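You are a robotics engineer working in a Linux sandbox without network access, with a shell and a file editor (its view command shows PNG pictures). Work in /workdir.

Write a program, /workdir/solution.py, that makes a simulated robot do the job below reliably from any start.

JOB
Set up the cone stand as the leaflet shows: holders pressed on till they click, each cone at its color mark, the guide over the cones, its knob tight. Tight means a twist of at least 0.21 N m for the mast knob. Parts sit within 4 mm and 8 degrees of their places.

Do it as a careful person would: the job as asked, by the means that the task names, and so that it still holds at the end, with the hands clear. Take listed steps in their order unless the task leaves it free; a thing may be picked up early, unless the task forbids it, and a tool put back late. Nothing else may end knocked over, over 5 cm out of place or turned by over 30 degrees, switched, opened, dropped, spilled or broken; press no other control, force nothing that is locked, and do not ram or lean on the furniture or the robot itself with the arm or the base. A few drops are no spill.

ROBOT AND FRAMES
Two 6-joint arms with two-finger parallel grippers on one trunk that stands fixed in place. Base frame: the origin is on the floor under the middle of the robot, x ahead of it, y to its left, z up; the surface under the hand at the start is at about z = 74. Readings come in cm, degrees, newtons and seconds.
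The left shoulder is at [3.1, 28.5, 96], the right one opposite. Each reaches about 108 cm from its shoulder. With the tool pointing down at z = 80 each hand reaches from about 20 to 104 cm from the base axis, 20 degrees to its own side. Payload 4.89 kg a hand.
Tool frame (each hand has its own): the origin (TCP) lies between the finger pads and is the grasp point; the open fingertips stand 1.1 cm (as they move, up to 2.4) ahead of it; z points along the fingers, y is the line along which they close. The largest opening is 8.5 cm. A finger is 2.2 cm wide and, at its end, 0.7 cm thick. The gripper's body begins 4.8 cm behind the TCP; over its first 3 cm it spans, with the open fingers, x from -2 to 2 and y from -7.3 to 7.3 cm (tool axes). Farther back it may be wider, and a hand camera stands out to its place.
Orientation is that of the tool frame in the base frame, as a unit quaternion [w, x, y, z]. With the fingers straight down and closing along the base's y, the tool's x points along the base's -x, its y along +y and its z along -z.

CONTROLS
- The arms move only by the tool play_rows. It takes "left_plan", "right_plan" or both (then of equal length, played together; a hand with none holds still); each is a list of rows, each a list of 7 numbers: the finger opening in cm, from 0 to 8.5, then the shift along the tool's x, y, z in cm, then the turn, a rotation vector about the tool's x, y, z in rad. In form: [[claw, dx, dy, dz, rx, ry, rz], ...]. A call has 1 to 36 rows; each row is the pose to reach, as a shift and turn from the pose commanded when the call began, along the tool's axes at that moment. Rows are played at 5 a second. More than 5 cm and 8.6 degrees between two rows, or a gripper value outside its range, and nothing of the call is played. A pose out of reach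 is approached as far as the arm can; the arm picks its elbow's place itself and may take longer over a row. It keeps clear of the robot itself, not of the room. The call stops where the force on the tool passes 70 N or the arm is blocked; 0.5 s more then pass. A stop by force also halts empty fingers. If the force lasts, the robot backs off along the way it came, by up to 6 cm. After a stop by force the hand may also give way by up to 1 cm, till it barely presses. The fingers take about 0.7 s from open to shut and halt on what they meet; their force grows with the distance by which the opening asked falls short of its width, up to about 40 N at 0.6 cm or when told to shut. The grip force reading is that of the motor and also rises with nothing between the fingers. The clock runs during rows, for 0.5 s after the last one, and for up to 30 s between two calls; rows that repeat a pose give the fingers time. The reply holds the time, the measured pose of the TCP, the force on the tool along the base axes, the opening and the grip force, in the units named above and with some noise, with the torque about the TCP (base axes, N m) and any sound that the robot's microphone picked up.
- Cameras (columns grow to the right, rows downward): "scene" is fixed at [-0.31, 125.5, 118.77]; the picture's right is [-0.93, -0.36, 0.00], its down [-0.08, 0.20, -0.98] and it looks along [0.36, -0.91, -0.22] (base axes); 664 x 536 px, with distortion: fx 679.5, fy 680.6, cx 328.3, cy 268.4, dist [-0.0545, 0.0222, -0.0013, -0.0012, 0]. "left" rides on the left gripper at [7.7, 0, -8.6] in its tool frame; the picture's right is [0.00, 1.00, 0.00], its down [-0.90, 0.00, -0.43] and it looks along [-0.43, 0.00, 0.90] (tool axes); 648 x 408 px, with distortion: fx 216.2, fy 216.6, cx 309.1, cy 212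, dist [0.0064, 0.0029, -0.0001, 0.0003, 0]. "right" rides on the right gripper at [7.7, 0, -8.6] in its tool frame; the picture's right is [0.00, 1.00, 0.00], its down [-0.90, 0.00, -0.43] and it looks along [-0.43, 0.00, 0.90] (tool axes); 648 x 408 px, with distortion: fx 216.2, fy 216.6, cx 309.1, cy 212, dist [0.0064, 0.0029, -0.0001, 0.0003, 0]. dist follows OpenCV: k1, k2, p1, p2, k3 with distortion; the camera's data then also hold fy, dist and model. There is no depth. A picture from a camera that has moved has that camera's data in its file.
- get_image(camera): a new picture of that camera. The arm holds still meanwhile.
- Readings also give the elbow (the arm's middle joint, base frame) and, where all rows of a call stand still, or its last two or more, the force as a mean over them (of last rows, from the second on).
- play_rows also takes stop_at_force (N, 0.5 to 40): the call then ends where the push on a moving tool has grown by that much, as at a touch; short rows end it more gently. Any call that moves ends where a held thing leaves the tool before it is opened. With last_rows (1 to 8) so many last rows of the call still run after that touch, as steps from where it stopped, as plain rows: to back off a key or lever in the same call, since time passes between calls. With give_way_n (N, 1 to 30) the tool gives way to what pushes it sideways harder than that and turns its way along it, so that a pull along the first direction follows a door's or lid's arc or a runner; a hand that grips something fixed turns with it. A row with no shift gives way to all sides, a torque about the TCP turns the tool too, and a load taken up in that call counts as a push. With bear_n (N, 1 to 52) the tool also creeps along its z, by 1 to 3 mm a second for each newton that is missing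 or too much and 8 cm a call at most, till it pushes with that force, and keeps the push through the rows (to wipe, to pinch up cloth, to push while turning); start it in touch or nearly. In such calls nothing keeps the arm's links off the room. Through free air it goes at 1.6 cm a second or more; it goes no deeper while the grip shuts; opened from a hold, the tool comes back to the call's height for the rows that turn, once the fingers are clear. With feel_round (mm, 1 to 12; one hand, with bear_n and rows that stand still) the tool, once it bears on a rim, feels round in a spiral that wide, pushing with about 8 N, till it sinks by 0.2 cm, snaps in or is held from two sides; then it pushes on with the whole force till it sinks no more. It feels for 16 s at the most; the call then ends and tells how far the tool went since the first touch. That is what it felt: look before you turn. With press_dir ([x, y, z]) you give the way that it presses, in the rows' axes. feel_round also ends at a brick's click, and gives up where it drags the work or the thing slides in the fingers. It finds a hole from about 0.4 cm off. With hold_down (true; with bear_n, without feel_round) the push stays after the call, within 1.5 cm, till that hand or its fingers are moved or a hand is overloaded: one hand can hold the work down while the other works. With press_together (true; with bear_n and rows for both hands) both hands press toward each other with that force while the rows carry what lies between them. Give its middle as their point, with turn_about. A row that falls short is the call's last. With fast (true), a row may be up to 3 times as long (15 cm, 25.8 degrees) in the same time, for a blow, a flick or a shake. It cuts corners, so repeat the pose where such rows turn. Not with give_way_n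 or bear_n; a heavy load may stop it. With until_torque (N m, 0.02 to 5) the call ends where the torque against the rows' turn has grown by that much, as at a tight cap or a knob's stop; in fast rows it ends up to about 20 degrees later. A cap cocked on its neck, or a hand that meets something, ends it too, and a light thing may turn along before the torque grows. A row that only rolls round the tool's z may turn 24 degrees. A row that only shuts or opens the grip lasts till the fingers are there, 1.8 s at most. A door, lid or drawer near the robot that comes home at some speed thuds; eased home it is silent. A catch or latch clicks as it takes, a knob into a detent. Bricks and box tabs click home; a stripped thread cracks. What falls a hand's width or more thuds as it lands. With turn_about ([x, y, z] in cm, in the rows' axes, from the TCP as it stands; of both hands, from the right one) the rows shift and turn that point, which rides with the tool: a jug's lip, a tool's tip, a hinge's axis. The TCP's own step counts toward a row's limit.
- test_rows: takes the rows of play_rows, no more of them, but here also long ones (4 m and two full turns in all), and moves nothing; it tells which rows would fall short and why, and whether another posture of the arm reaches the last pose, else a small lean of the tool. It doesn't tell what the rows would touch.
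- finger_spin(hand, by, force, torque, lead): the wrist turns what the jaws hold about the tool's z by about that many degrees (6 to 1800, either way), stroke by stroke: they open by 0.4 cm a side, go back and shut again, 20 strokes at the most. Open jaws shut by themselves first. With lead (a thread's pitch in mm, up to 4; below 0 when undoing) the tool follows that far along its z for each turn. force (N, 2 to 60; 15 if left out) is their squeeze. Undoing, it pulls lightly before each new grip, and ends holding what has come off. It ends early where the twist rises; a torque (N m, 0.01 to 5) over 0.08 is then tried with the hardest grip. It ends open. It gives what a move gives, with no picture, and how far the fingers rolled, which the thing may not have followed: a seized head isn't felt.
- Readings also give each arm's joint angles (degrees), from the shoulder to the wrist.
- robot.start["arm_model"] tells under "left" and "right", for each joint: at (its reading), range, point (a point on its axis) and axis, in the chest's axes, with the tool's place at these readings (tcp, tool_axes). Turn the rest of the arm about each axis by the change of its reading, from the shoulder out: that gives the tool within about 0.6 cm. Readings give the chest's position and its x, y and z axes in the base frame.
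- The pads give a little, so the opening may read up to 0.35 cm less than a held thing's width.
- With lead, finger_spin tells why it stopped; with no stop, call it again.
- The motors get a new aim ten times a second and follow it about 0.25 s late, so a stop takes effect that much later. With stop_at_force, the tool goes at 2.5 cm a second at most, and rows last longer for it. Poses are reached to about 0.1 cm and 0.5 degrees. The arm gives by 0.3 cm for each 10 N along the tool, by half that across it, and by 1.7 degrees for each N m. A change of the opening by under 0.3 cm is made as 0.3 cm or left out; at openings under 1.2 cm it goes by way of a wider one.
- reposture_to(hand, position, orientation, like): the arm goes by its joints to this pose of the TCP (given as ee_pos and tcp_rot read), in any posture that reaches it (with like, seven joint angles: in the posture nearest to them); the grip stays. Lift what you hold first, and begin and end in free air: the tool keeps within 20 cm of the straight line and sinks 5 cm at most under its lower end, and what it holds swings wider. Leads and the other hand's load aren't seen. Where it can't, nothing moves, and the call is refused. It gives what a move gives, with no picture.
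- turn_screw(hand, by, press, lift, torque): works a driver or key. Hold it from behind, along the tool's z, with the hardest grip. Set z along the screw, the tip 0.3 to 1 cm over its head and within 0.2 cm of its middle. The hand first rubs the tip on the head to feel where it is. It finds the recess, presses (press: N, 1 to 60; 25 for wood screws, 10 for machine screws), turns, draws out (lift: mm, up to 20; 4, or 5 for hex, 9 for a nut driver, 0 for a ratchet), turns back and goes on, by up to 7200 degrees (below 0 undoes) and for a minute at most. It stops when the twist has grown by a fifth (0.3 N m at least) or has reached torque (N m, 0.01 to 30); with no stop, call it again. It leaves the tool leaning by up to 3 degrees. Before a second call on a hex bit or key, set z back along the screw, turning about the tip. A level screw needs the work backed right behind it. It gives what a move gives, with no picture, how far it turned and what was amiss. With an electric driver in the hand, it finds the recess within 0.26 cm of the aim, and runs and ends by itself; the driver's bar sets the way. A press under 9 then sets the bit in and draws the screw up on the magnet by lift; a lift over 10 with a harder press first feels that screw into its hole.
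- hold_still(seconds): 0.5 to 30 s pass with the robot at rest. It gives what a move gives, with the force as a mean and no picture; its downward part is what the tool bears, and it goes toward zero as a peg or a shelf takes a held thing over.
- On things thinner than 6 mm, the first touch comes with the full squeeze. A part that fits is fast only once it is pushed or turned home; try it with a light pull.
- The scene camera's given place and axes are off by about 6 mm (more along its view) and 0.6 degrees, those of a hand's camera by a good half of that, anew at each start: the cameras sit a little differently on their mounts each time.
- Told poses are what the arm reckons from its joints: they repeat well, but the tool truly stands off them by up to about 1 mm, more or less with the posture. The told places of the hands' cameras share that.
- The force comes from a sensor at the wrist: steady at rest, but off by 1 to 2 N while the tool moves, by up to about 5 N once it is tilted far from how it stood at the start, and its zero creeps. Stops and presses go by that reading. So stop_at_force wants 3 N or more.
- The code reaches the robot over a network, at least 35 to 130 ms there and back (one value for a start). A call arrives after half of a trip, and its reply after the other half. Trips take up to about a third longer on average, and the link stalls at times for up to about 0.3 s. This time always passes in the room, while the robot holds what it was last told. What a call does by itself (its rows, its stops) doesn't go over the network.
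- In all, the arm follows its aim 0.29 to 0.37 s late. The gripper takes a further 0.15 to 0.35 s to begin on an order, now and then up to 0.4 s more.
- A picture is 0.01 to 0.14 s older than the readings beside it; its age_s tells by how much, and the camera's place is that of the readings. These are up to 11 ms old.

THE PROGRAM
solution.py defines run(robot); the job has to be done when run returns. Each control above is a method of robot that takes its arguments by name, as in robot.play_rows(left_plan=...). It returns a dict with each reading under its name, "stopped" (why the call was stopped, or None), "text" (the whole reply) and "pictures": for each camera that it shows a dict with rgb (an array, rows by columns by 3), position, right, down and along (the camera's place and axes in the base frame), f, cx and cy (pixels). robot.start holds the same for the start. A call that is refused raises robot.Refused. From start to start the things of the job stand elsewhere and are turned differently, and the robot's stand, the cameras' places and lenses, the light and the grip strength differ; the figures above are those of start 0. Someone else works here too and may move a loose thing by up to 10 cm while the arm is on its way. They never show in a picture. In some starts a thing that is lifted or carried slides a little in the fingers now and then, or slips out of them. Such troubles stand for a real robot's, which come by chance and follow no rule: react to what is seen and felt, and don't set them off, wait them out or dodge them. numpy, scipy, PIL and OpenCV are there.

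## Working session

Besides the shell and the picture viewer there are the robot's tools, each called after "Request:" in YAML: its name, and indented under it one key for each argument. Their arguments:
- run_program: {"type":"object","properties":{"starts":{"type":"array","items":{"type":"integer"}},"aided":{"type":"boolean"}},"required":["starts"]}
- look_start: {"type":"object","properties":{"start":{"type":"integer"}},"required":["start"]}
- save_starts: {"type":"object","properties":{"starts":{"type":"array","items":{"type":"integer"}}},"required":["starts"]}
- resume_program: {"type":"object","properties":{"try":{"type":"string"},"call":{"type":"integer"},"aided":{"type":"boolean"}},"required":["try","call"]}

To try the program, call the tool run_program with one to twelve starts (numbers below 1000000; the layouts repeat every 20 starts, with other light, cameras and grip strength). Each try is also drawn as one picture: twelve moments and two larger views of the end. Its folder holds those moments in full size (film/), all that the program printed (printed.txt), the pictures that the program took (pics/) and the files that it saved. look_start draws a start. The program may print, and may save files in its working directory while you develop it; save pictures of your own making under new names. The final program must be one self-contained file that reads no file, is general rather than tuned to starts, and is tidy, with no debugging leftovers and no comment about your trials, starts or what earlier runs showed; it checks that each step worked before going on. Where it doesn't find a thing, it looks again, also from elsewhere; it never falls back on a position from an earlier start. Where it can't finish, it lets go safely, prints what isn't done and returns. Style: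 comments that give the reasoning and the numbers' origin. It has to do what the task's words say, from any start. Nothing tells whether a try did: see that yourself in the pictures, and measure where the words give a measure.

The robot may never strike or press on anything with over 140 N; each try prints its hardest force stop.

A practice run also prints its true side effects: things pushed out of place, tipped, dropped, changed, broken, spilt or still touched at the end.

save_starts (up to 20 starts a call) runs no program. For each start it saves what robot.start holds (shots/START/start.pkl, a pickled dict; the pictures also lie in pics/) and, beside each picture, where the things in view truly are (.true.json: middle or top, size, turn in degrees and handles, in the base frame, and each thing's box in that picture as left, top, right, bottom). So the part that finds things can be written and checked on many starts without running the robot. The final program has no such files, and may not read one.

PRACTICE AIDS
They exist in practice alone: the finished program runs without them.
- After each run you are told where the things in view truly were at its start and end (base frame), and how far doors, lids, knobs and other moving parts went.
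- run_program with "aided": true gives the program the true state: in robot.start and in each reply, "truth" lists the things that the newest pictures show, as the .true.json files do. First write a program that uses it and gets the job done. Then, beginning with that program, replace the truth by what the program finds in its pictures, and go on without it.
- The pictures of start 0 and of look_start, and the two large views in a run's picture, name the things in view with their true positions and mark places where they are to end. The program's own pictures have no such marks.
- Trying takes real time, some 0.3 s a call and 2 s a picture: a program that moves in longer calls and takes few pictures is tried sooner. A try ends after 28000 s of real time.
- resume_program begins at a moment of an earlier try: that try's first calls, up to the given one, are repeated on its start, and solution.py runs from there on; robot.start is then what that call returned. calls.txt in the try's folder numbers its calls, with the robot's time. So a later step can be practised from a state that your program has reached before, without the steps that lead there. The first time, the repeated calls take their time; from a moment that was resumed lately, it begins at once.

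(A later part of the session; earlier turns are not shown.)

```bash
cd /workdir/dev; sed -n '/MOUNT guide/,$p' ../runs/029_start0/dev.txt | cut -c1-170 | grep -v "ends\|grip guide 0.1" | head -100
```

```text
MOUNT guide [49.921  6.557 75.89 ]
   track guide 0.92 [49.948  6.604 75.895] 0.6 0.1 132
   plan 1.64 False
   pick guide left heading 1 lean 0 tool tilt 0
   track guide 0.88 [49.94   6.632 75.921] 0.6 0.0 132
   track guide 0.84 [49.929  6.622 75.915] 0.6 0.0 134
   HEARD 571 heard: thud
Trouble with the guide: DROPPED at [ 63.   3. 104.].
SNAP free_hands  call 572 cpu 221
   on seat -0.02 [-0.006  0.007  1.   ]
   track base 0.78 [60.793  6.697 74.897] 0.7 0.1 143
   track knob 0.93 [ 48.725 -11.941  74.917] 0.4 0.0 143
   stock guide 1 0.72 [47.322  3.098 74.977] -179 0 [0.34 0.36 0.38 0.72 0.68 0.64 0.41 0.38 0.36 0.41 0.37] 143
   truth guide off [-2.8 -0.1  0.4] tilt 170 at [50.1, 3.2, 75.7]
   take_stock ['guide'] True 22 s
SNAP mount guide call 610 cpu 248
MOUNT guide [47.322  3.098 74.977]
   track guide 0.75 [47.301  3.064 74.977] -178.7 0.0 144
   plan inf (array([59.04 , 39.618, 74.888]), 0)
   pick guide left heading -179 lean 30 tool tilt 30
   track guide 0.76 [47.247  3.088 75.491] -178.7 4.5 144
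   track guide 0.78 [47.258  3.087 75.513] -178.7 4.5 146
   grip guide 0 0.74 pad [ 0.027  0.009 -0.003] foot [ 0.027  0.009 -0.003] rot [ 0.197  0.024 -0.346] w 2.81 148
   track guide 0.73 [58.833 39.66  75.423] 0.2 0.2 149
   plan 0.75 False
   pick guide left heading 0 lean 0 tool tilt 0
   track guide 0.77 [58.86  39.584 74.931] 0.1 0.0 149
   track guide 0.65 [58.849 39.617 74.987] 0.1 0.0 151
   grip guide 0 0.65 pad [-0.     0.013 -0.027] foot [ 0.001  0.014 -0.027] rot [-0.054  0.044 -0.067] w 2.81 155
   measure base 0.66 moved [ 0.104 -0.002 -0.009] top [60.897  6.681 82.488] yaw 0.8 tilt 0.1 155
   measure mast 0.78 moved [-0.019 -0.035 -0.005] top [67.141  6.753 90.484] yaw 1.6 tilt 0.3 155
   measure rod 0.84 moved [ 0.013 -0.055 -0.002] top [ 67.239   6.807 103.032] yaw 1.1 tilt 0.3 155
   peck 0 sunk -0.02 off [ 0.017 -0.033] [-1.5  0.2  2. ] stop
   peck 1 sunk -0.04 off [0.147 0.027] [-1.3  0.2  2. ] stop
   peck 2 sunk -0.02 off [0.087 0.067] [-1.4  0.2  1.9] stop
   peck 3 sunk -0.02 off [-0.043  0.127] [-1.5  0.2  1.6] stop
   grip guide 0 0.66 pad [ 0.003  0.008 -0.014] foot [ 0.003  0.008 -0.014] rot [ 0.008 -0.002 -0.049] w 2.81 158
   measure base 0.64 moved [ 0.042 -0.037 -0.007] top [60.939  6.643 82.481] yaw 0.7 tilt 0.1 158
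   measure mast 0.75 moved [-0.013  0.042  0.002] top [67.17   6.744 90.479] yaw 1.2 tilt 0.3 158
   measure rod 0.82 moved [-0.024 -0.003 -0.   ] top [ 67.238   6.798 103.026] yaw 0.6 tilt 0.3 158
   peck 4 sunk -0.37 off [-0.128 -0.005] [-1.4  0.1  2.4] stop
   peck 5 sunk -0.39 off [-0.048 -0.145] [-1.1  0.2  1.9] stop
   peck 6 sunk -0.41 off [ 0.042 -0.125] [-1.2  0.1  1.9] stop
   peck 7 sunk -0.39 off [0.282 0.015] [-1.   0.   1.6] stop
   grip guide 0 0.78 pad [-0.002  0.004 -0.008] foot [-0.002  0.004 -0.008] rot [ 0.024 -0.046  0.014] w 2.81 161
   measure base 0.62 moved [-0.068  0.026 -0.009] top [60.871  6.669 82.471] yaw 0.9 tilt 0.1 161
   measure mast 0.74 moved [ 0.033 -0.024  0.002] top [67.2    6.754 90.473] yaw 0.3 tilt 0.1 161
   measure rod 0.84 moved [ 0.034 -0.028 -0.003] top [ 67.37    6.806 103.017] yaw 0.9 tilt 0.6 161
   peck 8 sunk -0.43 off [0.208 0.063] [-1.1  0.4  1.9] stop
   peck 9 sunk -0.42 off [0.158 0.233] [-1.1  0.5  2.1] stop
   peck 10 sunk -0.41 off [0.018 0.253] [-1.   0.2  2.6] stop
   peck 11 sunk -0.4 off [-0.132  0.313] [-1.   0.3  2.2] stop
   grip guide 0 0.79 pad [ 0.001  0.003 -0.004] foot [ 0.     0.003 -0.004] rot [ 0.024 -0.049  0.001] w 2.81 164
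   measure base 0.62 moved [ 0.02   0.005 -0.007] top [60.891  6.674 82.465] yaw 1.0 tilt 0.1 164
   measure mast 0.68 moved [ 0.033 -0.038  0.002] top [67.157  6.749 90.468] yaw 2.0 tilt 0.5 164
   measure rod 0.84 moved [-0.031  0.045  0.004] top [ 67.212   6.783 103.016] yaw 1.3 tilt 0.1 164
   peck 12 sunk 0.66 off [-0.225  0.064] [-1.5  0.2 -0.2] stop
   press 8 left [-0.238  0.067  0.982] [-2.5 -0.2  5.6] False
   press 8 left [-0.291  0.061  0.823] [-2.9  0.2  6.7] False
   press 11.6 left [-0.27   0.101  0.653] [-3.8  0.4  9.5] False
   press 15.2 left [-0.314  0.097  0.443] [-4.5  0.2 13.7] False
Trouble with the guide: it doesn't go home.
SNAP free_hands  call 728 cpu 264
   grip guide 0 0.8 pad [-0.007  0.004 -0.037] foot [-0.007  0.002 -0.037] rot [0.093 0.026 0.005] w 2.81 165
   track guide 0.66 [58.742 39.528 75.239] 0.1 2.4 169
SNAP mount guide call 754 cpu 270
MOUNT guide [58.742 39.528 75.239]
   track guide 0.83 [58.773 39.549 75.239] 0.1 2.4 170
   plan 0.78 False
   pick guide left heading 0 lean 0 tool tilt 2
   track guide 0.75 [58.783 39.573 75.529] 0.1 4.4 170
   track guide 0.67 [58.768 39.548 75.527] 0.1 4.4 172
   grip guide 0 0.66 pad [ 0.005  0.012 -0.007] foot [ 0.005  0.018 -0.007] rot [-0.248  0.002  0.022] w 2.81 176
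   measure base 0.65 moved [ 0.055 -0.037 -0.004] top [60.945  6.636 82.46 ] yaw 0.6 tilt 0.1 176
   measure mast 0.25 moved [ 0.021  0.122 -0.002] top [67.448  6.504 90.46 ] yaw 3.8 tilt 1.1 176
   measure rod 0.23 moved [-0.015 -0.033  0.003] top [ 67.393   6.827 103.013] yaw -1.7 tilt 0.9 176
Trouble with the guide: the stand isn't where it was.
SNAP free_hands  call 778 cpu 274
   grip guide 0 0.85 pad [ 0.002  0.001 -0.001] foot [ 0.001  0.001 -0.001] rot [ 0.057 -0.034 -0.007] w 2.81 177
   stock base 3 0.59 [60.84   6.686 74.846] 1 0 [0.59 0.42 0.41 0.59 0.42 0.41] 181
   truth base off [-1.8 -0.  -0.1] tilt 0 at [62.6, 6.7, 78.7]
   take_stock ['base'] True 546 s
SNAP mount guide call 803 cpu 822
MOUNT guide [58.76  39.688 75.92 ]
   track guide 0.7 [58.607 39.765 75.918] 0.3 4.1 182
   plan 0.82 False
   pick guide left heading 0 lean 0 tool tilt 4
   track guide 0.75 [58.672 39.691 75.891] 0.3 7.5 182
   track guide 0.66 [58.659 39.7   75.869] 0.3 7.5 184
   grip guide 0 0.68 pad [-0.012  0.015 -0.019] foot [-0.012  0.014 -0.019] rot [0.026 0.016 0.059] w 2.81 188
   measure base 0.61 moved [ 0.057  0.007 -0.002] top [60.885  6.684 82.445] yaw 1.0 tilt 0.1 188
   measure mast 0.19 moved [-0.005  0.073 -0.002] top [67.076  6.601 90.452] yaw 2.4 tilt 1.1 188
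   measure rod 0.19 moved [ 0.012 -0.044  0.004] top [ 67.395   6.865 103.007] yaw 1.3 tilt 0.9 188
Trouble with the guide: the stand isn't where it was.
SNAP free_hands  call 826 cpu 826
   grip guide 0 0.82 pad [-0.002  0.002  0.001] foot [-0.003  0.001  0.001] rot [ 0.046 -0.022 -0.017] w 2.81 189
   stock base 3 0.58 [60.829  6.687 74.831] 1 0 [0.58 0.41 0.41 0.58 0.41 0.41] 193
   truth base off [-1.8 -0.  -0.1] tilt 0 at [62.6, 6.7, 78.7]
   take_stock ['base'] True 545 s
SNAP mount guide call 851 cpu 1372
```

View /workdir/runs/029_start0/film.png

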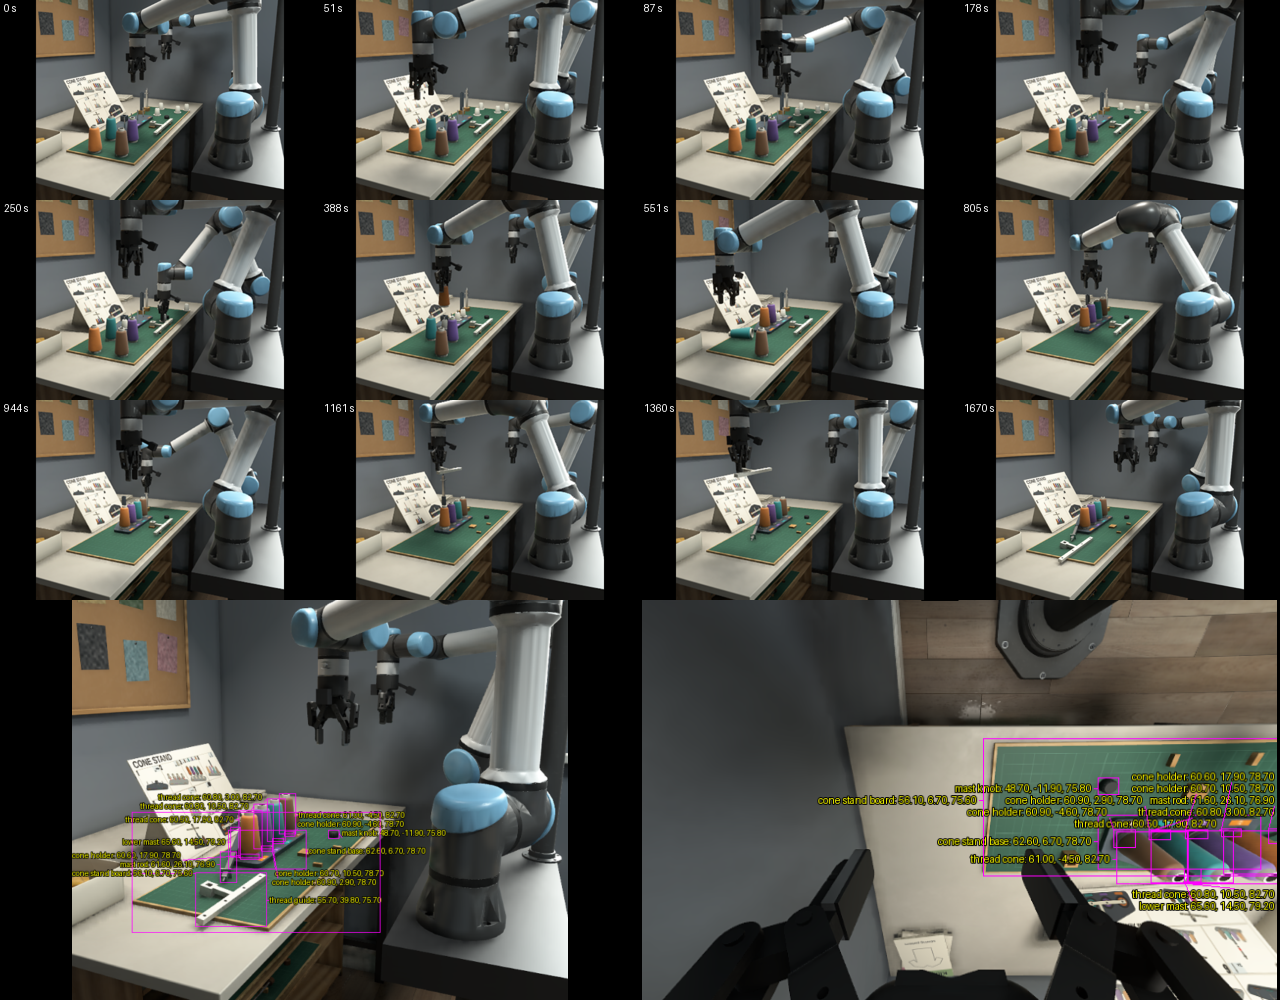

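```bash
cd /workdir/dev && wc -l p*.py && cat p1_geom.py p2_models.py
```

```text
   77 p1_geom.py
  280 p2_models.py
  328 p3_vision.py
  156 p4_hand.py
  364 p5_scene.py
  632 p6_job.py
   14 pk.py
 1851 total
import itertools
from dataclasses import dataclass, replace
from functools import cached_property, lru_cache

import cv2
import numpy as np
from scipy.ndimage import gaussian_filter1d, minimum_filter
from scipy.spatial.transform import Rotation

# ---------------------------------------------------------------- geometry (cm, degrees)

X, Y, Z = np.eye(3)


def unit(v):
    return v / np.maximum(np.linalg.norm(v, axis=-1, keepdims=True), 1e-9)


def turn(axis, degrees):
    return Rotation.from_rotvec(unit(np.asarray(axis, float)) * np.radians(degrees)).as_matrix()


def rotvec(R):
    return Rotation.from_matrix(R).as_rotvec()


def swing(a, b):
    """The shortest turn that takes direction a to direction b."""
    return turn(np.cross(a, b), angle(a, b))


def angle(a, b):
    return np.degrees(np.arccos(np.clip(unit(a) @ unit(b), -1, 1)))


def wrap(degrees, period=360.0):
    return (degrees + period / 2) % period - period / 2


def flat(v):
    """Length of a vector as seen from above."""
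    return np.linalg.norm(np.asarray(v)[..., :2], axis=-1)


class Pose:
    """A place p and axes R. pose @ pose chains two, pose @ points moves points."""

    def __init__(self, p=(0, 0, 0), R=np.eye(3)):
        self.p, self.R = np.array(p, float), np.array(R, float)

    def __matmul__(self, other):
        if isinstance(other, Pose):
            return Pose(self.p + self.R @ other.p, self.R @ other.R)
        return np.asarray(other, float) @ self.R.T + self.p

    def inv(self):
        return Pose(-self.R.T @ self.p, self.R.T)

    def shifted(self, d):
        return Pose(self.p + d, self.R)

    def nudged(self, twist):
        return Pose(self.p + twist[:3], Rotation.from_rotvec(twist[3:]).as_matrix() @ self.R)

    @property
    def yaw(self):
        return np.degrees(np.arctan2(self.R[1, 0] - self.R[0, 1], self.R[0, 0] + self.R[1, 1]))

    @property
    def up(self):
        return self.R[:, 2]

    @property
    def tilt(self):
        return angle(self.up, Z)


# ---------------------------------------------------------------- shapes of the kit

BRIGHT, DARK, EITHER = 1, -1, 0   # how the inner side of an edge compares with the outer side


def moved_edges(edges, pose):
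    return np.hstack([pose @ edges[:, :3], edges[:, 3:6] @ pose.R.T, edges[:, 6:9] @ pose.R.T, edges[:, 9:]])


class Shape:
    """The edges of a part that show in a picture, and convex solids that say what it hides.

    Its origin is the middle of its foot, z is up, and x points to the back of the stand.
    """

    def __init__(self, spacing=0.3):
        self.spacing = spacing
        self.edges = np.zeros((0, 10))   # point, tangent, outward direction, polarity
        self.barrels = []                # round flanks, whose outline depends on the viewpoint
        self.solids = []                 # each an array of planes n . x <= d
        self.hull = np.zeros((0, 3))     # points about 1.5 cm apart along the solids' borders

    def _add(self, points, tangents, outward, polarity):
        columns = [np.broadcast_to(a, points.shape) for a in (points, tangents, outward)]
        self.edges = np.vstack([self.edges, np.hstack([*columns, np.full((len(points), 1), polarity)])])

    def _border(self, a, b):
        self.hull = np.unique(np.vstack([self.hull, np.linspace(a, b, 2 + int(np.linalg.norm(b - a) / 1.5))]), axis=0)

    def line(self, a, b, outward, polarity=EITHER):
        a, b = np.array(a, float), np.array(b, float)
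        n = max(3, int(np.linalg.norm(b - a) / self.spacing))
        margin = min(0.2 / np.linalg.norm(b - a), 0.25)   # corners are blurred, so keep off them
        self._add(a + np.linspace(margin, 1 - margin, n)[:, None] * (b - a), unit(b - a), outward, polarity)

    def outline(self, corners, z, polarity=EITHER):
        """A level polygon, corners counter-clockwise."""
        for a, b in zip(corners, corners[1:] + corners[:1]):
            self.line((*a, z), (*b, z), unit(np.array([b[1] - a[1], a[0] - b[0], 0.0])), polarity)

    def circle(self, radius, z, polarity=EITHER, at=(0, 0)):
        a = np.linspace(0, 2 * np.pi, max(16, int(2 * np.pi * radius / self.spacing)), endpoint=False)
        out = np.stack([np.cos(a), np.sin(a), 0 * a], 1)
        self._add(out * radius + (*at, z), np.cross(Z, out), out, polarity)

    def solid(self, corners, z0, z1):
        planes = [(0, 0, 1, z1), (0, 0, -1, -z0)]
        for a, b in zip(corners, corners[1:] + corners[:1]):
            n = unit(np.array([b[1] - a[1], a[0] - b[0]], float))
            planes.append((*n, 0, n @ a))
            for ends in (((*a, z0), (*b, z0)), ((*a, z1), (*b, z1)), ((*a, z0), (*a, z1))):
                self._border(*np.array(ends, float))
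        self.solids.append(np.array(planes, float))

    def prism(self, corners, z0, z1, top=EITHER, foot=None, uprights=None):
        """A solid with its top edges and, where a polarity is given, its foot and upright edges."""
        self.solid(corners, z0, z1)
        self.outline(corners, z1, top)
        if foot is not None:
            self.outline(corners, z0, foot)
        if uprights is not None:
            for c in corners:
                self.line((*c, z0), (*c, z1), unit(np.append(c - np.mean(corners, 0), 0)), uprights)

    def barrel(self, r0, z0, r1, z1, polarity=EITHER, at=(0, 0)):
        """A round solid from radius r0 at height z0 to r1 at z1; polarity None leaves its outline out."""
        a = np.linspace(0, 2 * np.pi, 16, endpoint=False)
        n = unit(np.stack([np.cos(a), np.sin(a), np.full(16, (r0 - r1) / (z1 - z0))], 1))
        foot = np.stack([np.cos(a), np.sin(a), 0 * a], 1) * r0 * np.cos(np.pi / 16) + (*at, z0)
        self.solids.append(np.vstack([np.c_[n, (n * foot).sum(1)], (0, 0, 1, z1), (0, 0, -1, -z0)]))
        for out in np.stack([np.cos(a), np.sin(a), 0 * a], 1)[::2]:
            self._border(out * r0 + (*at, z0), out * r1 + (*at, z1))
        if polarity is not None:
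            self.barrels.append((r0, z0, r1, z1, polarity, at))

    def join(self, other, pose):
        """Adds another shape that stands upright at that pose."""
        z = pose.p[2]
        self.edges = np.vstack([self.edges, moved_edges(other.edges, pose)])
        self.hull = np.vstack([self.hull, pose @ other.hull])
        self.barrels += [(r0, z0 + z, r1, z1 + z, polarity, (pose @ (*at, 0))[:2]) for r0, z0, r1, z1, polarity, at in other.barrels]
        for planes in other.solids:
            normals = planes[:, :3] @ pose.R.T
            self.solids.append(np.c_[normals, planes[:, 3] + normals @ pose.p])

    @cached_property
    def ball(self):
        """Middle and radius of a ball round the solids."""
        middle = (self.hull.min(0) + self.hull.max(0)) / 2
        return middle, np.linalg.norm(self.hull - middle, axis=1).max()

    def edges_from(self, eye):
        """All edges, with the outlines of the round flanks as seen from eye (in the part's axes)."""
        found = [self.edges]
        for r0, z0, r1, z1, polarity, at in self.barrels:
            e = eye - (*at, 0)
            grazing = (r0 + (r1 - r0) * (e[2] - z0) / (z1 - z0)) / max(flat(e), 1e-6)
            if abs(grazing) < 0.95:
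                t = np.linspace(0.08, 0.92, max(3, int((z1 - z0) / self.spacing)))[:, None]
                for a in np.arctan2(e[1], e[0]) + np.arccos(grazing) * np.array([1, -1]):
                    out = np.array([np.cos(a), np.sin(a), 0])
                    low, high = out * r0 + (*at, z0), out * r1 + (*at, z1)
                    rest = np.r_[unit(high - low), out, polarity]
                    found.append(np.hstack([low + t * (high - low), np.tile(rest, (len(t), 1))]))
        return np.vstack(found)

    def entry(self, starts, rays):
        """After what share of its length each ray enters a solid, 1 if it doesn't (all in the part's axes)."""
        first = np.ones(len(rays))
        for planes in self.solids:
            rate = rays @ planes[:, :3].T
            rate = np.where(np.abs(rate) < 1e-9, 1e-9, rate)
            t = (planes[:, 3] - 0.015 - starts @ planes[:, :3].T) / rate   # 0.015: a part's own edges stay visible
            enter = np.where(rate < 0, t, 0).max(1)
            first = np.where(enter < np.minimum(np.where(rate > 0, t, 1).min(1), first), enter, first)
        return first

    def hides(self, eye, points):
        """Which of the points lie behind one of the solids, seen from eye (all in the part's axes)."""
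        rays, (middle, radius) = points - eye, self.ball
        tangent = np.sum((middle - eye) ** 2) - radius ** 2
        if tangent > 0 and (unit(rays) @ (middle - eye) < np.sqrt(tangent)).all():   # all rays pass its ball
            return np.zeros(len(points), bool)
        return self.entry(eye, rays) < 1

    def gap(self, points):
        """How far the points lie outside the solids; near corners this errs on the small side."""
        return np.min([(points @ planes[:, :3].T - planes[:, 3]).max(1) for planes in self.solids], 0)


def rectangle(x0, x1, y0, y1):
    return [(x0, y0), (x1, y0), (x1, y1), (x0, y1)]


def square(side, x=0.0, y=0.0):
    return rectangle(x - side / 2, x + side / 2, y - side / 2, y + side / 2)


# The sizes of the kit, measured in calibrated close-ups of the hand cameras (good to about 0.03 cm).
PIN_Y = (11.25, 3.75, -3.75, -11.25)   # marks 1 to 4; the base's origin lies in the middle of this row
PLATE_TOP, PIN_TOP = 1.6, 7.6
SOCKET_X, SOCKET_TOP = 6.4, 4.6
MARK_X = -4.0
HOLDER_TOP, FLANGE_TOP = 4.5, 0.5
CONE_TOP = 11.4
MAST_TOP, MAST_BORE = 14.0, 3.0
COLLAR_TOP, ROD_SHOULDER, ROD_TOP = 12.15, 14.25, 15.55
HUB_TOP, BAR_TOP = 2.2, 1.2
GUIDE_REST = 1.0                       # the guide lies on blocks this high
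KNOB_TOP = 1.83
STAND_TOP = 29.0                       # when it is complete
BOARD_HALF, BOARD_THICK = np.array([16.0, 42.0]), 0.9


def board_shape():
    """The board that the kit is laid out on: a dark mat in a pale rim, 0.6 cm wide. Its origin is on top."""
    s, (x, y) = Shape(1.5), BOARD_HALF
    s.solid(rectangle(-x, x, -y, y), -BOARD_THICK, 0)
    s.outline(rectangle(0.6 - x, x - 0.6, 0.6 - y, y - 0.6), 0, DARK)
    return s


def leaflet_shape():
    """An A3 sheet on its prop. Its origin is the middle of its lower edge."""
    s = Shape(1.0)
    s.solid(rectangle(0, 15, -21, 21), 0, 29.7)
    s.line((0, -21, 0), (0, 21, 0), -Z)
    for side in (1, -1):
        s.line((0, 21 * side, 0), (0, 21 * side, 29.7), Y * side, BRIGHT)
    return s


def base_shape():
    s = Shape(0.5)
    s.solid([(-4.9, -15.2), (4.0, -15.2), (8.4, -3.8), (8.4, 3.8), (4.0, 15.2), (-4.9, 15.2)], 0, PLATE_TOP)
    s.line((-4.95, -13.5, PLATE_TOP - 0.15), (-4.95, 13.5, PLATE_TOP - 0.15), -X)
    s.line((8.4, -3.2, PLATE_TOP), (8.4, 3.2, PLATE_TOP), X)
    for side in (1, -1):
        s.line((-3, 15.38 * side, PLATE_TOP), (2.6, 15.38 * side, PLATE_TOP), Y * side)
        s.line((4.63, 13.73 * side, PLATE_TOP), (8.03, 4.73 * side, PLATE_TOP), unit(np.array([9.0, 3.4 * side, 0])))
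    s.spacing = 0.3
    s.prism(square(3.2, SOCKET_X), PLATE_TOP, SOCKET_TOP, uprights=EITHER)
    s.outline(square(1.86, SOCKET_X), SOCKET_TOP, DARK)
    for y in PIN_Y:
        z = PLATE_TOP + 0.05   # the marks are labels; their front edges blend with that of the plate
        s.line((MARK_X + 0.7, y - 2, z), (MARK_X + 0.7, y + 2, z), X)
        for side in (1, -1):
            s.line((MARK_X - 0.7, y + 2 * side, z), (MARK_X + 0.7, y + 2 * side, z), Y * side)
        s.barrel(0.3, PLATE_TOP, 0.3, PIN_TOP - 0.7, at=(0, y))
    return s


def holder_shape(aloft=False):
    """On the board the flange's side is as dark as the mat; in the air it is as bright as its top."""
    s = Shape(0.25)
    s.barrel(2.4, 0, 2.4, FLANGE_TOP, None)
    s.barrel(1.72, FLANGE_TOP, 1.38, HOLDER_TOP - 0.3)
    s.barrel(1.38, HOLDER_TOP - 0.3, 1.15, HOLDER_TOP, None)
    s.circle(2.42, 0.03 if aloft else FLANGE_TOP, BRIGHT)
    s.circle(1.15, HOLDER_TOP)
    s.circle(0.3, HOLDER_TOP, DARK)
    return s


def cone_shape():
    s = Shape(0.3)
    s.barrel(2.25, 0, 2.2, 1.1, None)
    s.barrel(2.9, 1.1, 2.05, 9.8)
    s.barrel(1.25, 9.8, 1.15, CONE_TOP, None)
    s.circle(2.82, 1.25)
    s.circle(1.16, CONE_TOP)
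    s.circle(0.81, CONE_TOP, DARK)
    s.circle(1.28, 10.5)
    return s


def mast_shape():
    s = Shape(0.3)
    s.prism(square(1.78), 0, MAST_TOP, foot=EITHER, uprights=EITHER)
    s.outline(square(1.22), MAST_TOP, DARK)
    return s


def rod_shape():
    s = Shape(0.25)
    s.prism(square(2.6), COLLAR_TOP - 0.2, COLLAR_TOP, foot=EITHER)
    s.prism(square(1.18), 0, ROD_SHOULDER, foot=EITHER, uprights=EITHER)
    s.barrel(0.28, ROD_SHOULDER, 0.28, ROD_TOP)
    return s


def guide_shape():
    s = Shape(0.3)
    s.prism(square(2.78), 0, HUB_TOP, uprights=EITHER)
    s.outline(square(1.25), HUB_TOP, DARK)
    s.solid(rectangle(-SOCKET_X, -1.4, -0.7, 0.7), 0, BAR_TOP)
    for side in (1, -1):
        s.line((0.8 - SOCKET_X, 0.66 * side, BAR_TOP), (-1.4, 0.66 * side, BAR_TOP), Y * side)
    s.spacing = 0.5
    s.prism(rectangle(-SOCKET_X - 0.8, -SOCKET_X + 0.8, -12.8, 12.8), 0, BAR_TOP, BRIGHT, BRIGHT)
    for y in PIN_Y:
        s.circle(0.33, BAR_TOP, DARK, (-SOCKET_X, y))
    return s


def knob_shape():
    s = Shape(0.2)
    s.barrel(1.44, 0, 1.48, KNOB_TOP - 0.3, DARK)
    s.barrel(1.48, KNOB_TOP - 0.3, 1.2, KNOB_TOP, None)
    s.circle(1.42, 0.08, DARK)
    s.circle(1.2, KNOB_TOP)
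    return s


def block_shape(z0, z1, *outlines):
    s = Shape()
    for corners in outlines:
        s.solid(corners, z0, z1)
    return s


def fingertip(opening):
    """How far the fingertips stand ahead of the TCP: they swing on 5.7 cm links, from 1.1 (open) to 2.4."""
    return 2.4 - 5.715 + np.sqrt(5.715 ** 2 - (opening / 2 - 0.6) ** 2)


@lru_cache(8)
def gripper_shape(opening):
    """Solids for what the hand hides from its own camera; on the large side, as edges close to it mislead."""
    s, tip, w = Shape(), fingertip(opening), opening / 2
    for side in (1, -1):
        s.solid(rectangle(-1.2, 1.2, *sorted((side * (w - 0.12), side * (w + 1.0)))), tip - 3.9, tip + 0.1)
        s.solid(rectangle(-0.9, 0.9, *sorted((side * (w + 0.5), side * (w + 1.7)))), tip - 4.0, tip - 1.8)
        s.solid(rectangle(-1.5, 1.5, *sorted((side * (w + 0.3), side * (w + 3.4)))), -9.0, tip - 4.0)
        s.solid(rectangle(-2.1, 2.1, *sorted((side * (w + 0.1), side * (w + 1.8)))), -9.0, tip - 3.7)
    s.solid(rectangle(-2.1, 2.1, -w - 0.5, w + 0.5), -9.0, -5.3)
    s.solid(rectangle(-3.2, 3.2, -4.0, 4.0), -12.0, -6.3)
    return s
```

```bash
cd /workdir/dev && cat p3_vision.py
```

```text
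# ---------------------------------------------------------------- measuring in pictures

DIRECTIONS = 16   # into which edges are sorted for the search
ENOUGH = 25       # edge points that must show to tell whether a part is there


def camera_pose(picture):
    axes = np.stack([picture["right"], picture["down"], picture["along"]], 1)
    return Pose(picture["position"], Rotation.from_matrix(axes).as_matrix())


class View:
    """One picture, with the camera's place corrected by the calibrated error of its mount."""

    def __init__(self, picture, told, mount, hand):
        self.told, self.camera = told, told @ mount
        self.focal = np.array([picture["f"], picture.get("fy", picture["f"])])
        self.centre = np.array([picture["cx"], picture["cy"]])
        self.dist = picture.get("dist", np.zeros(5))
        self.rgb = np.asarray(picture["rgb"], np.float32)
        self.hand = hand   # (shape, pose) of the gripper, which is always in the picture

    def project(self, points):
        q = self.camera.inv() @ points
        depth = np.maximum(q[..., 2], 0.1)
        x, y = np.clip(q[..., 0] / depth, -3, 3), np.clip(q[..., 1] / depth, -3, 3)
        k1, k2, p1, p2, k3 = self.dist
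        r = x * x + y * y
        radial = 1 + r * (k1 + r * (k2 + r * k3))
        bent = [x * radial + 2 * p1 * x * y + p2 * (r + 2 * x * x), y * radial + p1 * (r + 2 * y * y) + 2 * p2 * x * y]
        return np.stack(bent, -1) * self.focal + self.centre

    def pixels(self, points):
        uv = np.clip(np.round(self.project(points)), 0, np.array(self.rgb.shape[1::-1]) - 1).astype(int)
        return uv[..., 1], uv[..., 0]

    def rays(self, uv):
        """The directions (base axes) in which the pixels look."""
        lens = np.array([(self.focal[0], 0, self.centre[0]), (0, self.focal[1], self.centre[1]), (0, 0, 1)])
        xy = cv2.undistortPoints(np.reshape(uv, (-1, 1, 2)).astype(float), lens, np.array(self.dist))[:, 0]
        return unit(np.c_[xy, np.ones(len(xy))]) @ self.camera.R.T

    def sight(self, screens=()):
        """For each pixel how far (up to 200) it sees before the hand or a screen is in the way; 0 at the border."""
        rows, columns = self.rgb.shape[:2]
        uv = np.mgrid[1.5:columns:4, 1.5:rows:4].T
        rays = 200 * self.rays(uv)
        shares = [shape.entry(pose.inv() @ self.camera.p, rays @ pose.R) for shape, pose in (self.hand, *screens)]
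        return np.pad(np.kron(np.min(shares, 0).reshape(uv.shape[:2]), np.full((4, 4), 200))[4:rows - 4, 4:columns - 4], 4)

    @cached_property
    def beyond_hand(self):
        return self.sight() > 100

    def shows(self, points, screens=()):
        """Which points lie in the picture and aren't hidden by the hand or by the (shape, pose) screens."""
        uv = self.project(points)
        seen = (points - self.camera.p) @ self.camera.R[:, 2] > 2
        seen &= ((uv > 4) & (uv < np.array(self.rgb.shape[1::-1]) - 5)).all(1)
        for shape, pose in (self.hand, *screens):
            back = pose.inv()
            seen[seen] = ~shape.hides(back @ self.camera.p, back @ points[seen])
        return seen

    def sample(self, uv, image=None):
        uv = np.asarray(uv, np.float32)
        return cv2.remap(self.rgb if image is None else image, uv[..., 0], uv[..., 1], cv2.INTER_LINEAR,
                         borderMode=cv2.BORDER_REPLICATE)

    def edges(self, shape, pose):
        """The edges (base frame) that the shape turns to the camera."""
        eye = pose.inv() @ self.camera.p
        edges = shape.edges_from(eye)
        return moved_edges(edges[~shape.hides(eye, edges[:, :3])], pose)

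    def trace(self, edges):
        """The edges' places, directions and outward normals in the picture."""
        uv, ahead, outside = self.project(edges[:, :3] + 0.01 * np.array([0 * edges[:, :3], edges[:, 3:6], edges[:, 6:9]]))
        along = unit(ahead - uv)
        normal = along[:, ::-1] * (1, -1)
        return uv, along, normal * np.where(((outside - uv) * normal).sum(1) < 0, -1, 1)[:, None]

    def match(self, shape, pose, reach, screens=()):
        """Looks across each visible edge of the shape, up to reach pixels, for its edge in the picture.

        Returns the edges, their normals in the picture, how far off the edge was found, and a weight
        from 0 (none found) to 1 (a clear one).
        """
        edges = self.edges(shape, pose)
        edges = edges[self.shows(edges[:, :3], screens)]
        uv, along, normal = self.trace(edges)
        if not len(edges):
            return edges, normal, np.zeros(0), np.zeros(0)
        steps = np.arange(-np.ceil(reach) - 2, np.ceil(reach) + 2.1, 0.5)
        across = uv[:, None] + steps[:, None] * normal[:, None]
        profile = np.mean([self.sample(across + k * along[:, None]) for k in (-1, 0, 1)], 0)
        slope = 2 * gaussian_filter1d(profile, 1.2, axis=1, order=1, mode="nearest")
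        polarity = edges[:, 9:10]
        strength = np.where(polarity == EITHER, np.sqrt((slope ** 2).mean(2)), -polarity * slope.mean(2))
        # Contrast counts against the brightness nearby, so that an edge in shadow is as good as one in the light.
        contrast = strength / (gaussian_filter1d(profile.mean(2), 3, axis=1, mode="nearest") + 30)
        clarity = np.clip((contrast - 0.012) / 0.05, 0, 1)
        peak = (strength >= np.roll(strength, 1, 1)) & (strength > np.roll(strength, -1, 1)) & (np.abs(steps) <= reach)
        merit = peak * clarity * np.sqrt(np.maximum(contrast, 0)) * np.exp(-(steps / reach) ** 2)
        row, best = np.arange(len(uv)), np.clip(merit.argmax(1), 1, len(steps) - 2)
        a, b, c = (strength[row, best + k] for k in (-1, 0, 1))
        offset = steps[best] + 0.5 * np.clip(0.5 * (a - c) / np.minimum(a - 2 * b + c, -1e-6), -1, 1)
        return edges, normal, offset, clarity[row, best] * (merit[row, best] > 0)

    @cached_property
    def edge_maps(self):
        """How clear an edge lies within 2 px of each pixel (0 to 255), by [polarity matters, its normal's direction]."""
        smooth = cv2.GaussianBlur(self.rgb, (0, 0), 0.8)
        du, dv = cv2.Sobel(smooth, -1, 1, 0, scale=1 / 8), cv2.Sobel(smooth, -1, 0, 1, scale=1 / 8)
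        level = cv2.GaussianBlur(smooth.mean(2), (0, 0), 1.5) + 30
        steepest = np.sqrt((du ** 2 + dv ** 2).mean(2))
        maps = np.zeros((2, DIRECTIONS, *level.shape), np.uint8)
        for k in range(DIRECTIONS):
            a = 2 * np.pi * k / DIRECTIONS
            slope = du * float(np.cos(a)) + dv * float(np.sin(a))
            either = np.sqrt((slope ** 2).mean(2))
            for matters, strength in enumerate((either, -slope.mean(2))):
                clarity = np.clip((strength / level - 0.012) / 0.06, 0, 1) * (either > 0.92 * steepest)
                maps[matters, k] = 255 * cv2.GaussianBlur(cv2.dilate(clarity, np.ones((3, 3))), (0, 0), 0.8)
        return maps

    def votes(self, shape, pose, shifts, sight):
        """For each shift of the pose the sum of clarity along the shape's edges, and how many points that sums."""
        edges = self.edges(shape, pose)
        edges = edges[np.linspace(0, len(edges) - 1, min(len(edges), 80)).astype(int)]
        normal = self.trace(edges)[2] * np.where(edges[:, 9:10] == DARK, -1, 1)
        direction = np.round(np.arctan2(normal[:, 1], normal[:, 0]) / (2 * np.pi) * DIRECTIONS).astype(int) % DIRECTIONS
        points = edges[:, :3] + shifts[:, None]
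        v, u = self.pixels(points)
        seen = sight[v, u] > np.linalg.norm(points - self.camera.p, axis=2) - 0.3
        return (seen * self.edge_maps[(edges[:, 9] != EITHER).astype(int), direction, v, u]).sum(1) / 255, seen.sum(1)

    @cached_property
    def segments(self):
        """The rays (base axes) to both ends of each straight edge of 15 px or more, found in red and in blue."""
        detector, ends = cv2.createLineSegmentDetector(cv2.LSD_REFINE_STD, 0.8, 0.6, 1.0), [np.zeros((0, 2, 2))]
        for channel in (0, 2):
            found = detector.detect(np.uint8(255 * np.sqrt(self.rgb[..., channel] / 255)))[0]
            ends += [] if found is None else [found.reshape(-1, 2, 2)]
        ends = np.vstack(ends)
        u, v = ends.mean(1).astype(int).T
        ends = ends[(np.linalg.norm(ends[:, 1] - ends[:, 0], axis=1) > 15) & self.beyond_hand[v, u]]
        return self.rays(ends).reshape(-1, 2, 3) if len(ends) else np.zeros((0, 2, 3))

    def clarity(self, points, directions):
        """How clear an edge is seen at the points along the directions (0 to 1), or 0.3 where the hand is in the way."""
        du, dv = np.moveaxis(self.project(points + 0.01 * directions) - self.project(points), -1, 0)
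        normal = np.round(np.arctan2(du, -dv) / (2 * np.pi) * DIRECTIONS).astype(int) % DIRECTIONS
        v, u = self.pixels(points)
        return np.where(self.beyond_hand[v, u], self.edge_maps[0, normal, v, u] / 255, 0.3)

    def gradient(self, points, normal):
        """Pixels along the normal for each cm that the points move (base axes)."""
        uv = self.project(points)
        return np.stack([((self.project(points + 0.01 * a) - uv) * normal).sum(1) for a in (X, Y, Z)], 1) / 0.01


class Belief:
    """What is known of a pose before looking.

    sigma is in cm and degrees, along and about the given axes; the shifts are those of pivot, a point of the part.
    """

    def __init__(self, pose, sigma, axes=np.eye(3), pivot=(0, 0, 0)):
        self.pose = pose
        at_pivot = np.eye(6)
        at_pivot[:3, 3:] = np.cross(np.eye(3), pose.R @ pivot).T
        scaled = at_pivot.T @ np.kron(np.eye(2), axes) / np.r_[sigma[:3], np.radians(sigma[3:])]
        self.information = scaled @ scaled.T

    def pull(self, pose):
        return self.information @ np.r_[self.pose.p - pose.p, rotvec(self.pose.R @ pose.R.T)]


EDGE_NOISE = 0.6   # px; more than one edge point's scatter, since neighbours share their errors


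def edge_rows(view, shape, pose, reach, screens):
    """One weighted linear equation for each edge found: by the part's twist, by the camera's, and the misfit."""
    edges, normal, offset, weight = view.match(shape, pose, reach, screens)
    points = edges[:, :3]
    g = view.gradient(points, normal)
    w = np.sqrt(weight / (1 + (offset / (0.3 * reach)) ** 2) ** 2) / (EDGE_NOISE * max(1, reach / 2))
    by_part = np.hstack([g, np.cross(points - pose.p, g)])
    by_camera = -np.hstack([g @ view.told.R, np.cross(points - view.camera.p, g) @ view.told.R])
    return by_part * w[:, None], by_camera * w[:, None], offset * w


def fit(shape, belief, views, screens=(), reaches=(6, 4, 3, 2, 1.5, 1.5), start=None):
    """Moves a shape till its edges lie on those in the pictures (Gauss-Newton, with a narrowing search)."""
    pose = start or belief.pose
    for reach in reaches:
        H, b = belief.information.copy(), belief.pull(pose)
        for view in views:
            J, _, misfit = edge_rows(view, shape, pose, reach, screens)
            H, b = H + J.T @ J, b + J.T @ misfit
        pose = pose.nudged(np.linalg.solve(H, b))
    return pose


def support(shape, pose, views, screens=()):
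    """For each visible edge point how well the pictures bear it out to within a pixel, from 0 to 1."""
    hits = []
    for view in views:
        slack = np.hypot(0.9, 0.06 * view.focal[0] / np.linalg.norm(view.camera.p - pose.p))   # and 0.06 cm of the shape
        _, _, offset, weight = view.match(shape, pose, 2 * slack, screens)
        hits.append(np.minimum(2 * weight, 1) * np.exp(-(offset / slack) ** 2))
    return np.concatenate(hits)


def agreement(shape, pose, views, screens=()):
    """The share of the visible edge points that the pictures bear out, lowered where there are few."""
    hits = support(shape, pose, views, screens)
    return hits.sum() / max(len(hits), ENOUGH)


def tally(shape, pose, shifts, views, sights):
    """For each shift of the pose the mean clarity along the shape's edges, lowered where little of it shows."""
    sums, counts = zip(*(view.votes(shape, pose, shifts, sight) for view, sight in zip(views, sights)))
    return sum(sums) / np.maximum(sum(counts), 30 * len(views))


def search(shape, ways, middle, half, views, screens=(), settle=None):
    """Yields, likeliest first, poses of a shape that rests in one of the ways (poses) within half (x, y) of middle.

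    settle(way, places) may give the height that it takes at each place, or nan where it wouldn't stay.
    """
    top = middle + Z * max((way @ shape.hull)[:, 2].max() for way in ways)
    step = 3 * min(np.linalg.norm(view.camera.p - top) / view.focal[0] for view in views)   # edge_maps forgives 2 px
    n = 16   # which edges face a camera is worked out once for a tile of n by n places
    nx, ny = np.ceil(2 * np.array(half) / (step * n)).astype(int)
    cells = np.moveaxis(np.mgrid[:nx * n, :ny * n, :1], 0, -1).reshape(nx, n, ny, n, 3).swapaxes(1, 2).reshape(-1, n * n, 3)
    tiles, found = middle + step * (cells - cells.mean((0, 1))), []
    sights = [view.sight(screens) for view in views]
    for way in ways:
        if settle:
            tiles[..., 2] = settle(way, tiles)
        for places in tiles:
            places = places[~np.isnan(places[:, 2])]
            if len(places):
                typical = np.median(places, 0)
                scores = tally(shape, way.shifted(typical), places - typical, views, sights)
                found += [(scores[k], way, places[k]) for k in np.argsort(-scores)[:12]]
    told = []
    for _, way, place in sorted(found, key=lambda item: -item[0])[:600]:
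        pose = way.shifted(place)
        if all(flat(pose.p - other.p) > 1.2 or angle(pose.up, other.up) > 40 for other in told):
            told.append(pose)
            yield pose


def straight_edges(views, unexplained):
    """Yields both ends of straight edges in space, longest and clearest first, where unexplained(points) holds.

    Each edge of one picture is cut with the plane of each edge of another; the rest of the pictures tell which pairs are real.
    """
    found = []
    for a, b in itertools.permutations(views, 2):
        planes = unit(np.cross(b.segments[:, 0], b.segments[:, 1]))
        depth = planes @ (b.camera.p - a.camera.p) / (a.segments @ planes.T + 1e-9)
        i, j = np.nonzero(((depth > 8) & (depth < 60)).all(1))
        ends = a.camera.p + depth[i, :, j][..., None] * a.segments[i]
        along = np.einsum("nek,nk->ne", unit(ends - b.camera.p) - b.segments[j, :1], b.segments[j, 1] - b.segments[j, 0])
        along /= np.sum((b.segments[j, 1] - b.segments[j, 0]) ** 2, 1)[:, None]
        overlap = np.ptp(np.clip(along, 0, 1), axis=1) / np.maximum(np.ptp(along, axis=1), 1e-6)
        crossing = np.linalg.norm(np.cross(unit(np.cross(a.segments[i, 0], a.segments[i, 1])), planes[j]), axis=1)
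        length = np.linalg.norm(ends[:, 1] - ends[:, 0], axis=1)
        found.append(ends[(overlap > 0.5) & (crossing > 0.12) & (length > 3) & (length < 27)])
    ends = np.vstack(found)
    span = ends[:, 1:] - ends[:, :1]
    points = ends[:, :1] + np.linspace(0.05, 0.95, 10)[:, None] * span
    new = unexplained(points.reshape(-1, 3)).reshape(-1, 10).mean(1)
    clarity = np.sort([view.clarity(points, span).mean(1) + 0.1 for view in views], 0)[-3:].prod(0) ** (2 / 3)
    merit = (new > 0.6) * new * clarity * np.sqrt(np.minimum(np.linalg.norm(span[:, 0], axis=1), 12))
    while merit.any():
        first, last = ends[merit.argmax()]
        yield first, last
        merit[(np.linalg.norm(np.cross(ends - first, unit(last - first)), axis=2) < 0.7).all(1)] = 0


def search_along(shape, spines, edges, views, screens):
    """Yields, likeliest first, poses that lay one of the shape's spines (long edges, by their ends) on an edge in space."""
    found, sights = [], [view.sight(screens) for view in views]
    for first, last in edges:
        poses, direction = [], unit(last - first)
        for (a, b), sense, roll in itertools.product(np.array(spines, float), (1, -1), range(0, 360, 30)):
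            R = turn(direction, roll) @ swing(sense * (b - a), direction)
            slack = abs(np.linalg.norm(b - a) - np.linalg.norm(last - first)) / 2 + 1
            pose, shifts = Pose((first + last - R @ (a + b)) / 2, R), np.outer(np.arange(-slack, slack, 0.3), direction)
            scores = tally(shape, pose, shifts, views, sights)
            poses.append((scores.max(), pose.shifted(shifts[scores.argmax()])))
        found += sorted(poses, key=lambda item: -item[0])[:3]
    return (pose for _, pose in sorted(found, key=lambda item: -item[0]))


def calibrate(views, things, mount):
    """Finds the error of a hand camera's mount from parts that it saw under several rolls and tilts.

    things is a list of (shape, belief); the parts' poses are refined along with the mount.
    """
    poses = [belief.pose for _, belief in things]
    as_told = Belief(Pose(), (0.5, 0.5, 0.5, 0.5, 0.5, 0.5))   # the mount is off by some mm and tenths of a degree
    for reach in (12, 10, 8, 8, 6, 4, 3, 2, 2, 1.5, 1.5):
        H, b = np.zeros((6 + 6 * len(things),) * 2), np.zeros(6 + 6 * len(things))
        H[:6, :6], b[:6] = as_told.information, as_told.pull(mount)
        for k, (shape, belief) in enumerate(things):
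            own = np.arange(6 * k + 6, 6 * k + 12)
            H[np.ix_(own, own)], b[own] = belief.information, belief.pull(poses[k])
            both = np.r_[:6, own]
            for view in views:
                view.camera = view.told @ mount
                by_part, by_camera, misfit = edge_rows(view, shape, poses[k], reach, ())
                J = np.hstack([by_camera, by_part])
                H[np.ix_(both, both)] += J.T @ J
                b[both] += J.T @ misfit
        step = np.linalg.solve(H, b).reshape(-1, 6)
        mount = mount.nudged(step[0])
        poses = [pose.nudged(twist) for pose, twist in zip(poses, step[1:])]
    for view in views:
        view.camera = view.told @ mount
    return mount, poses
```

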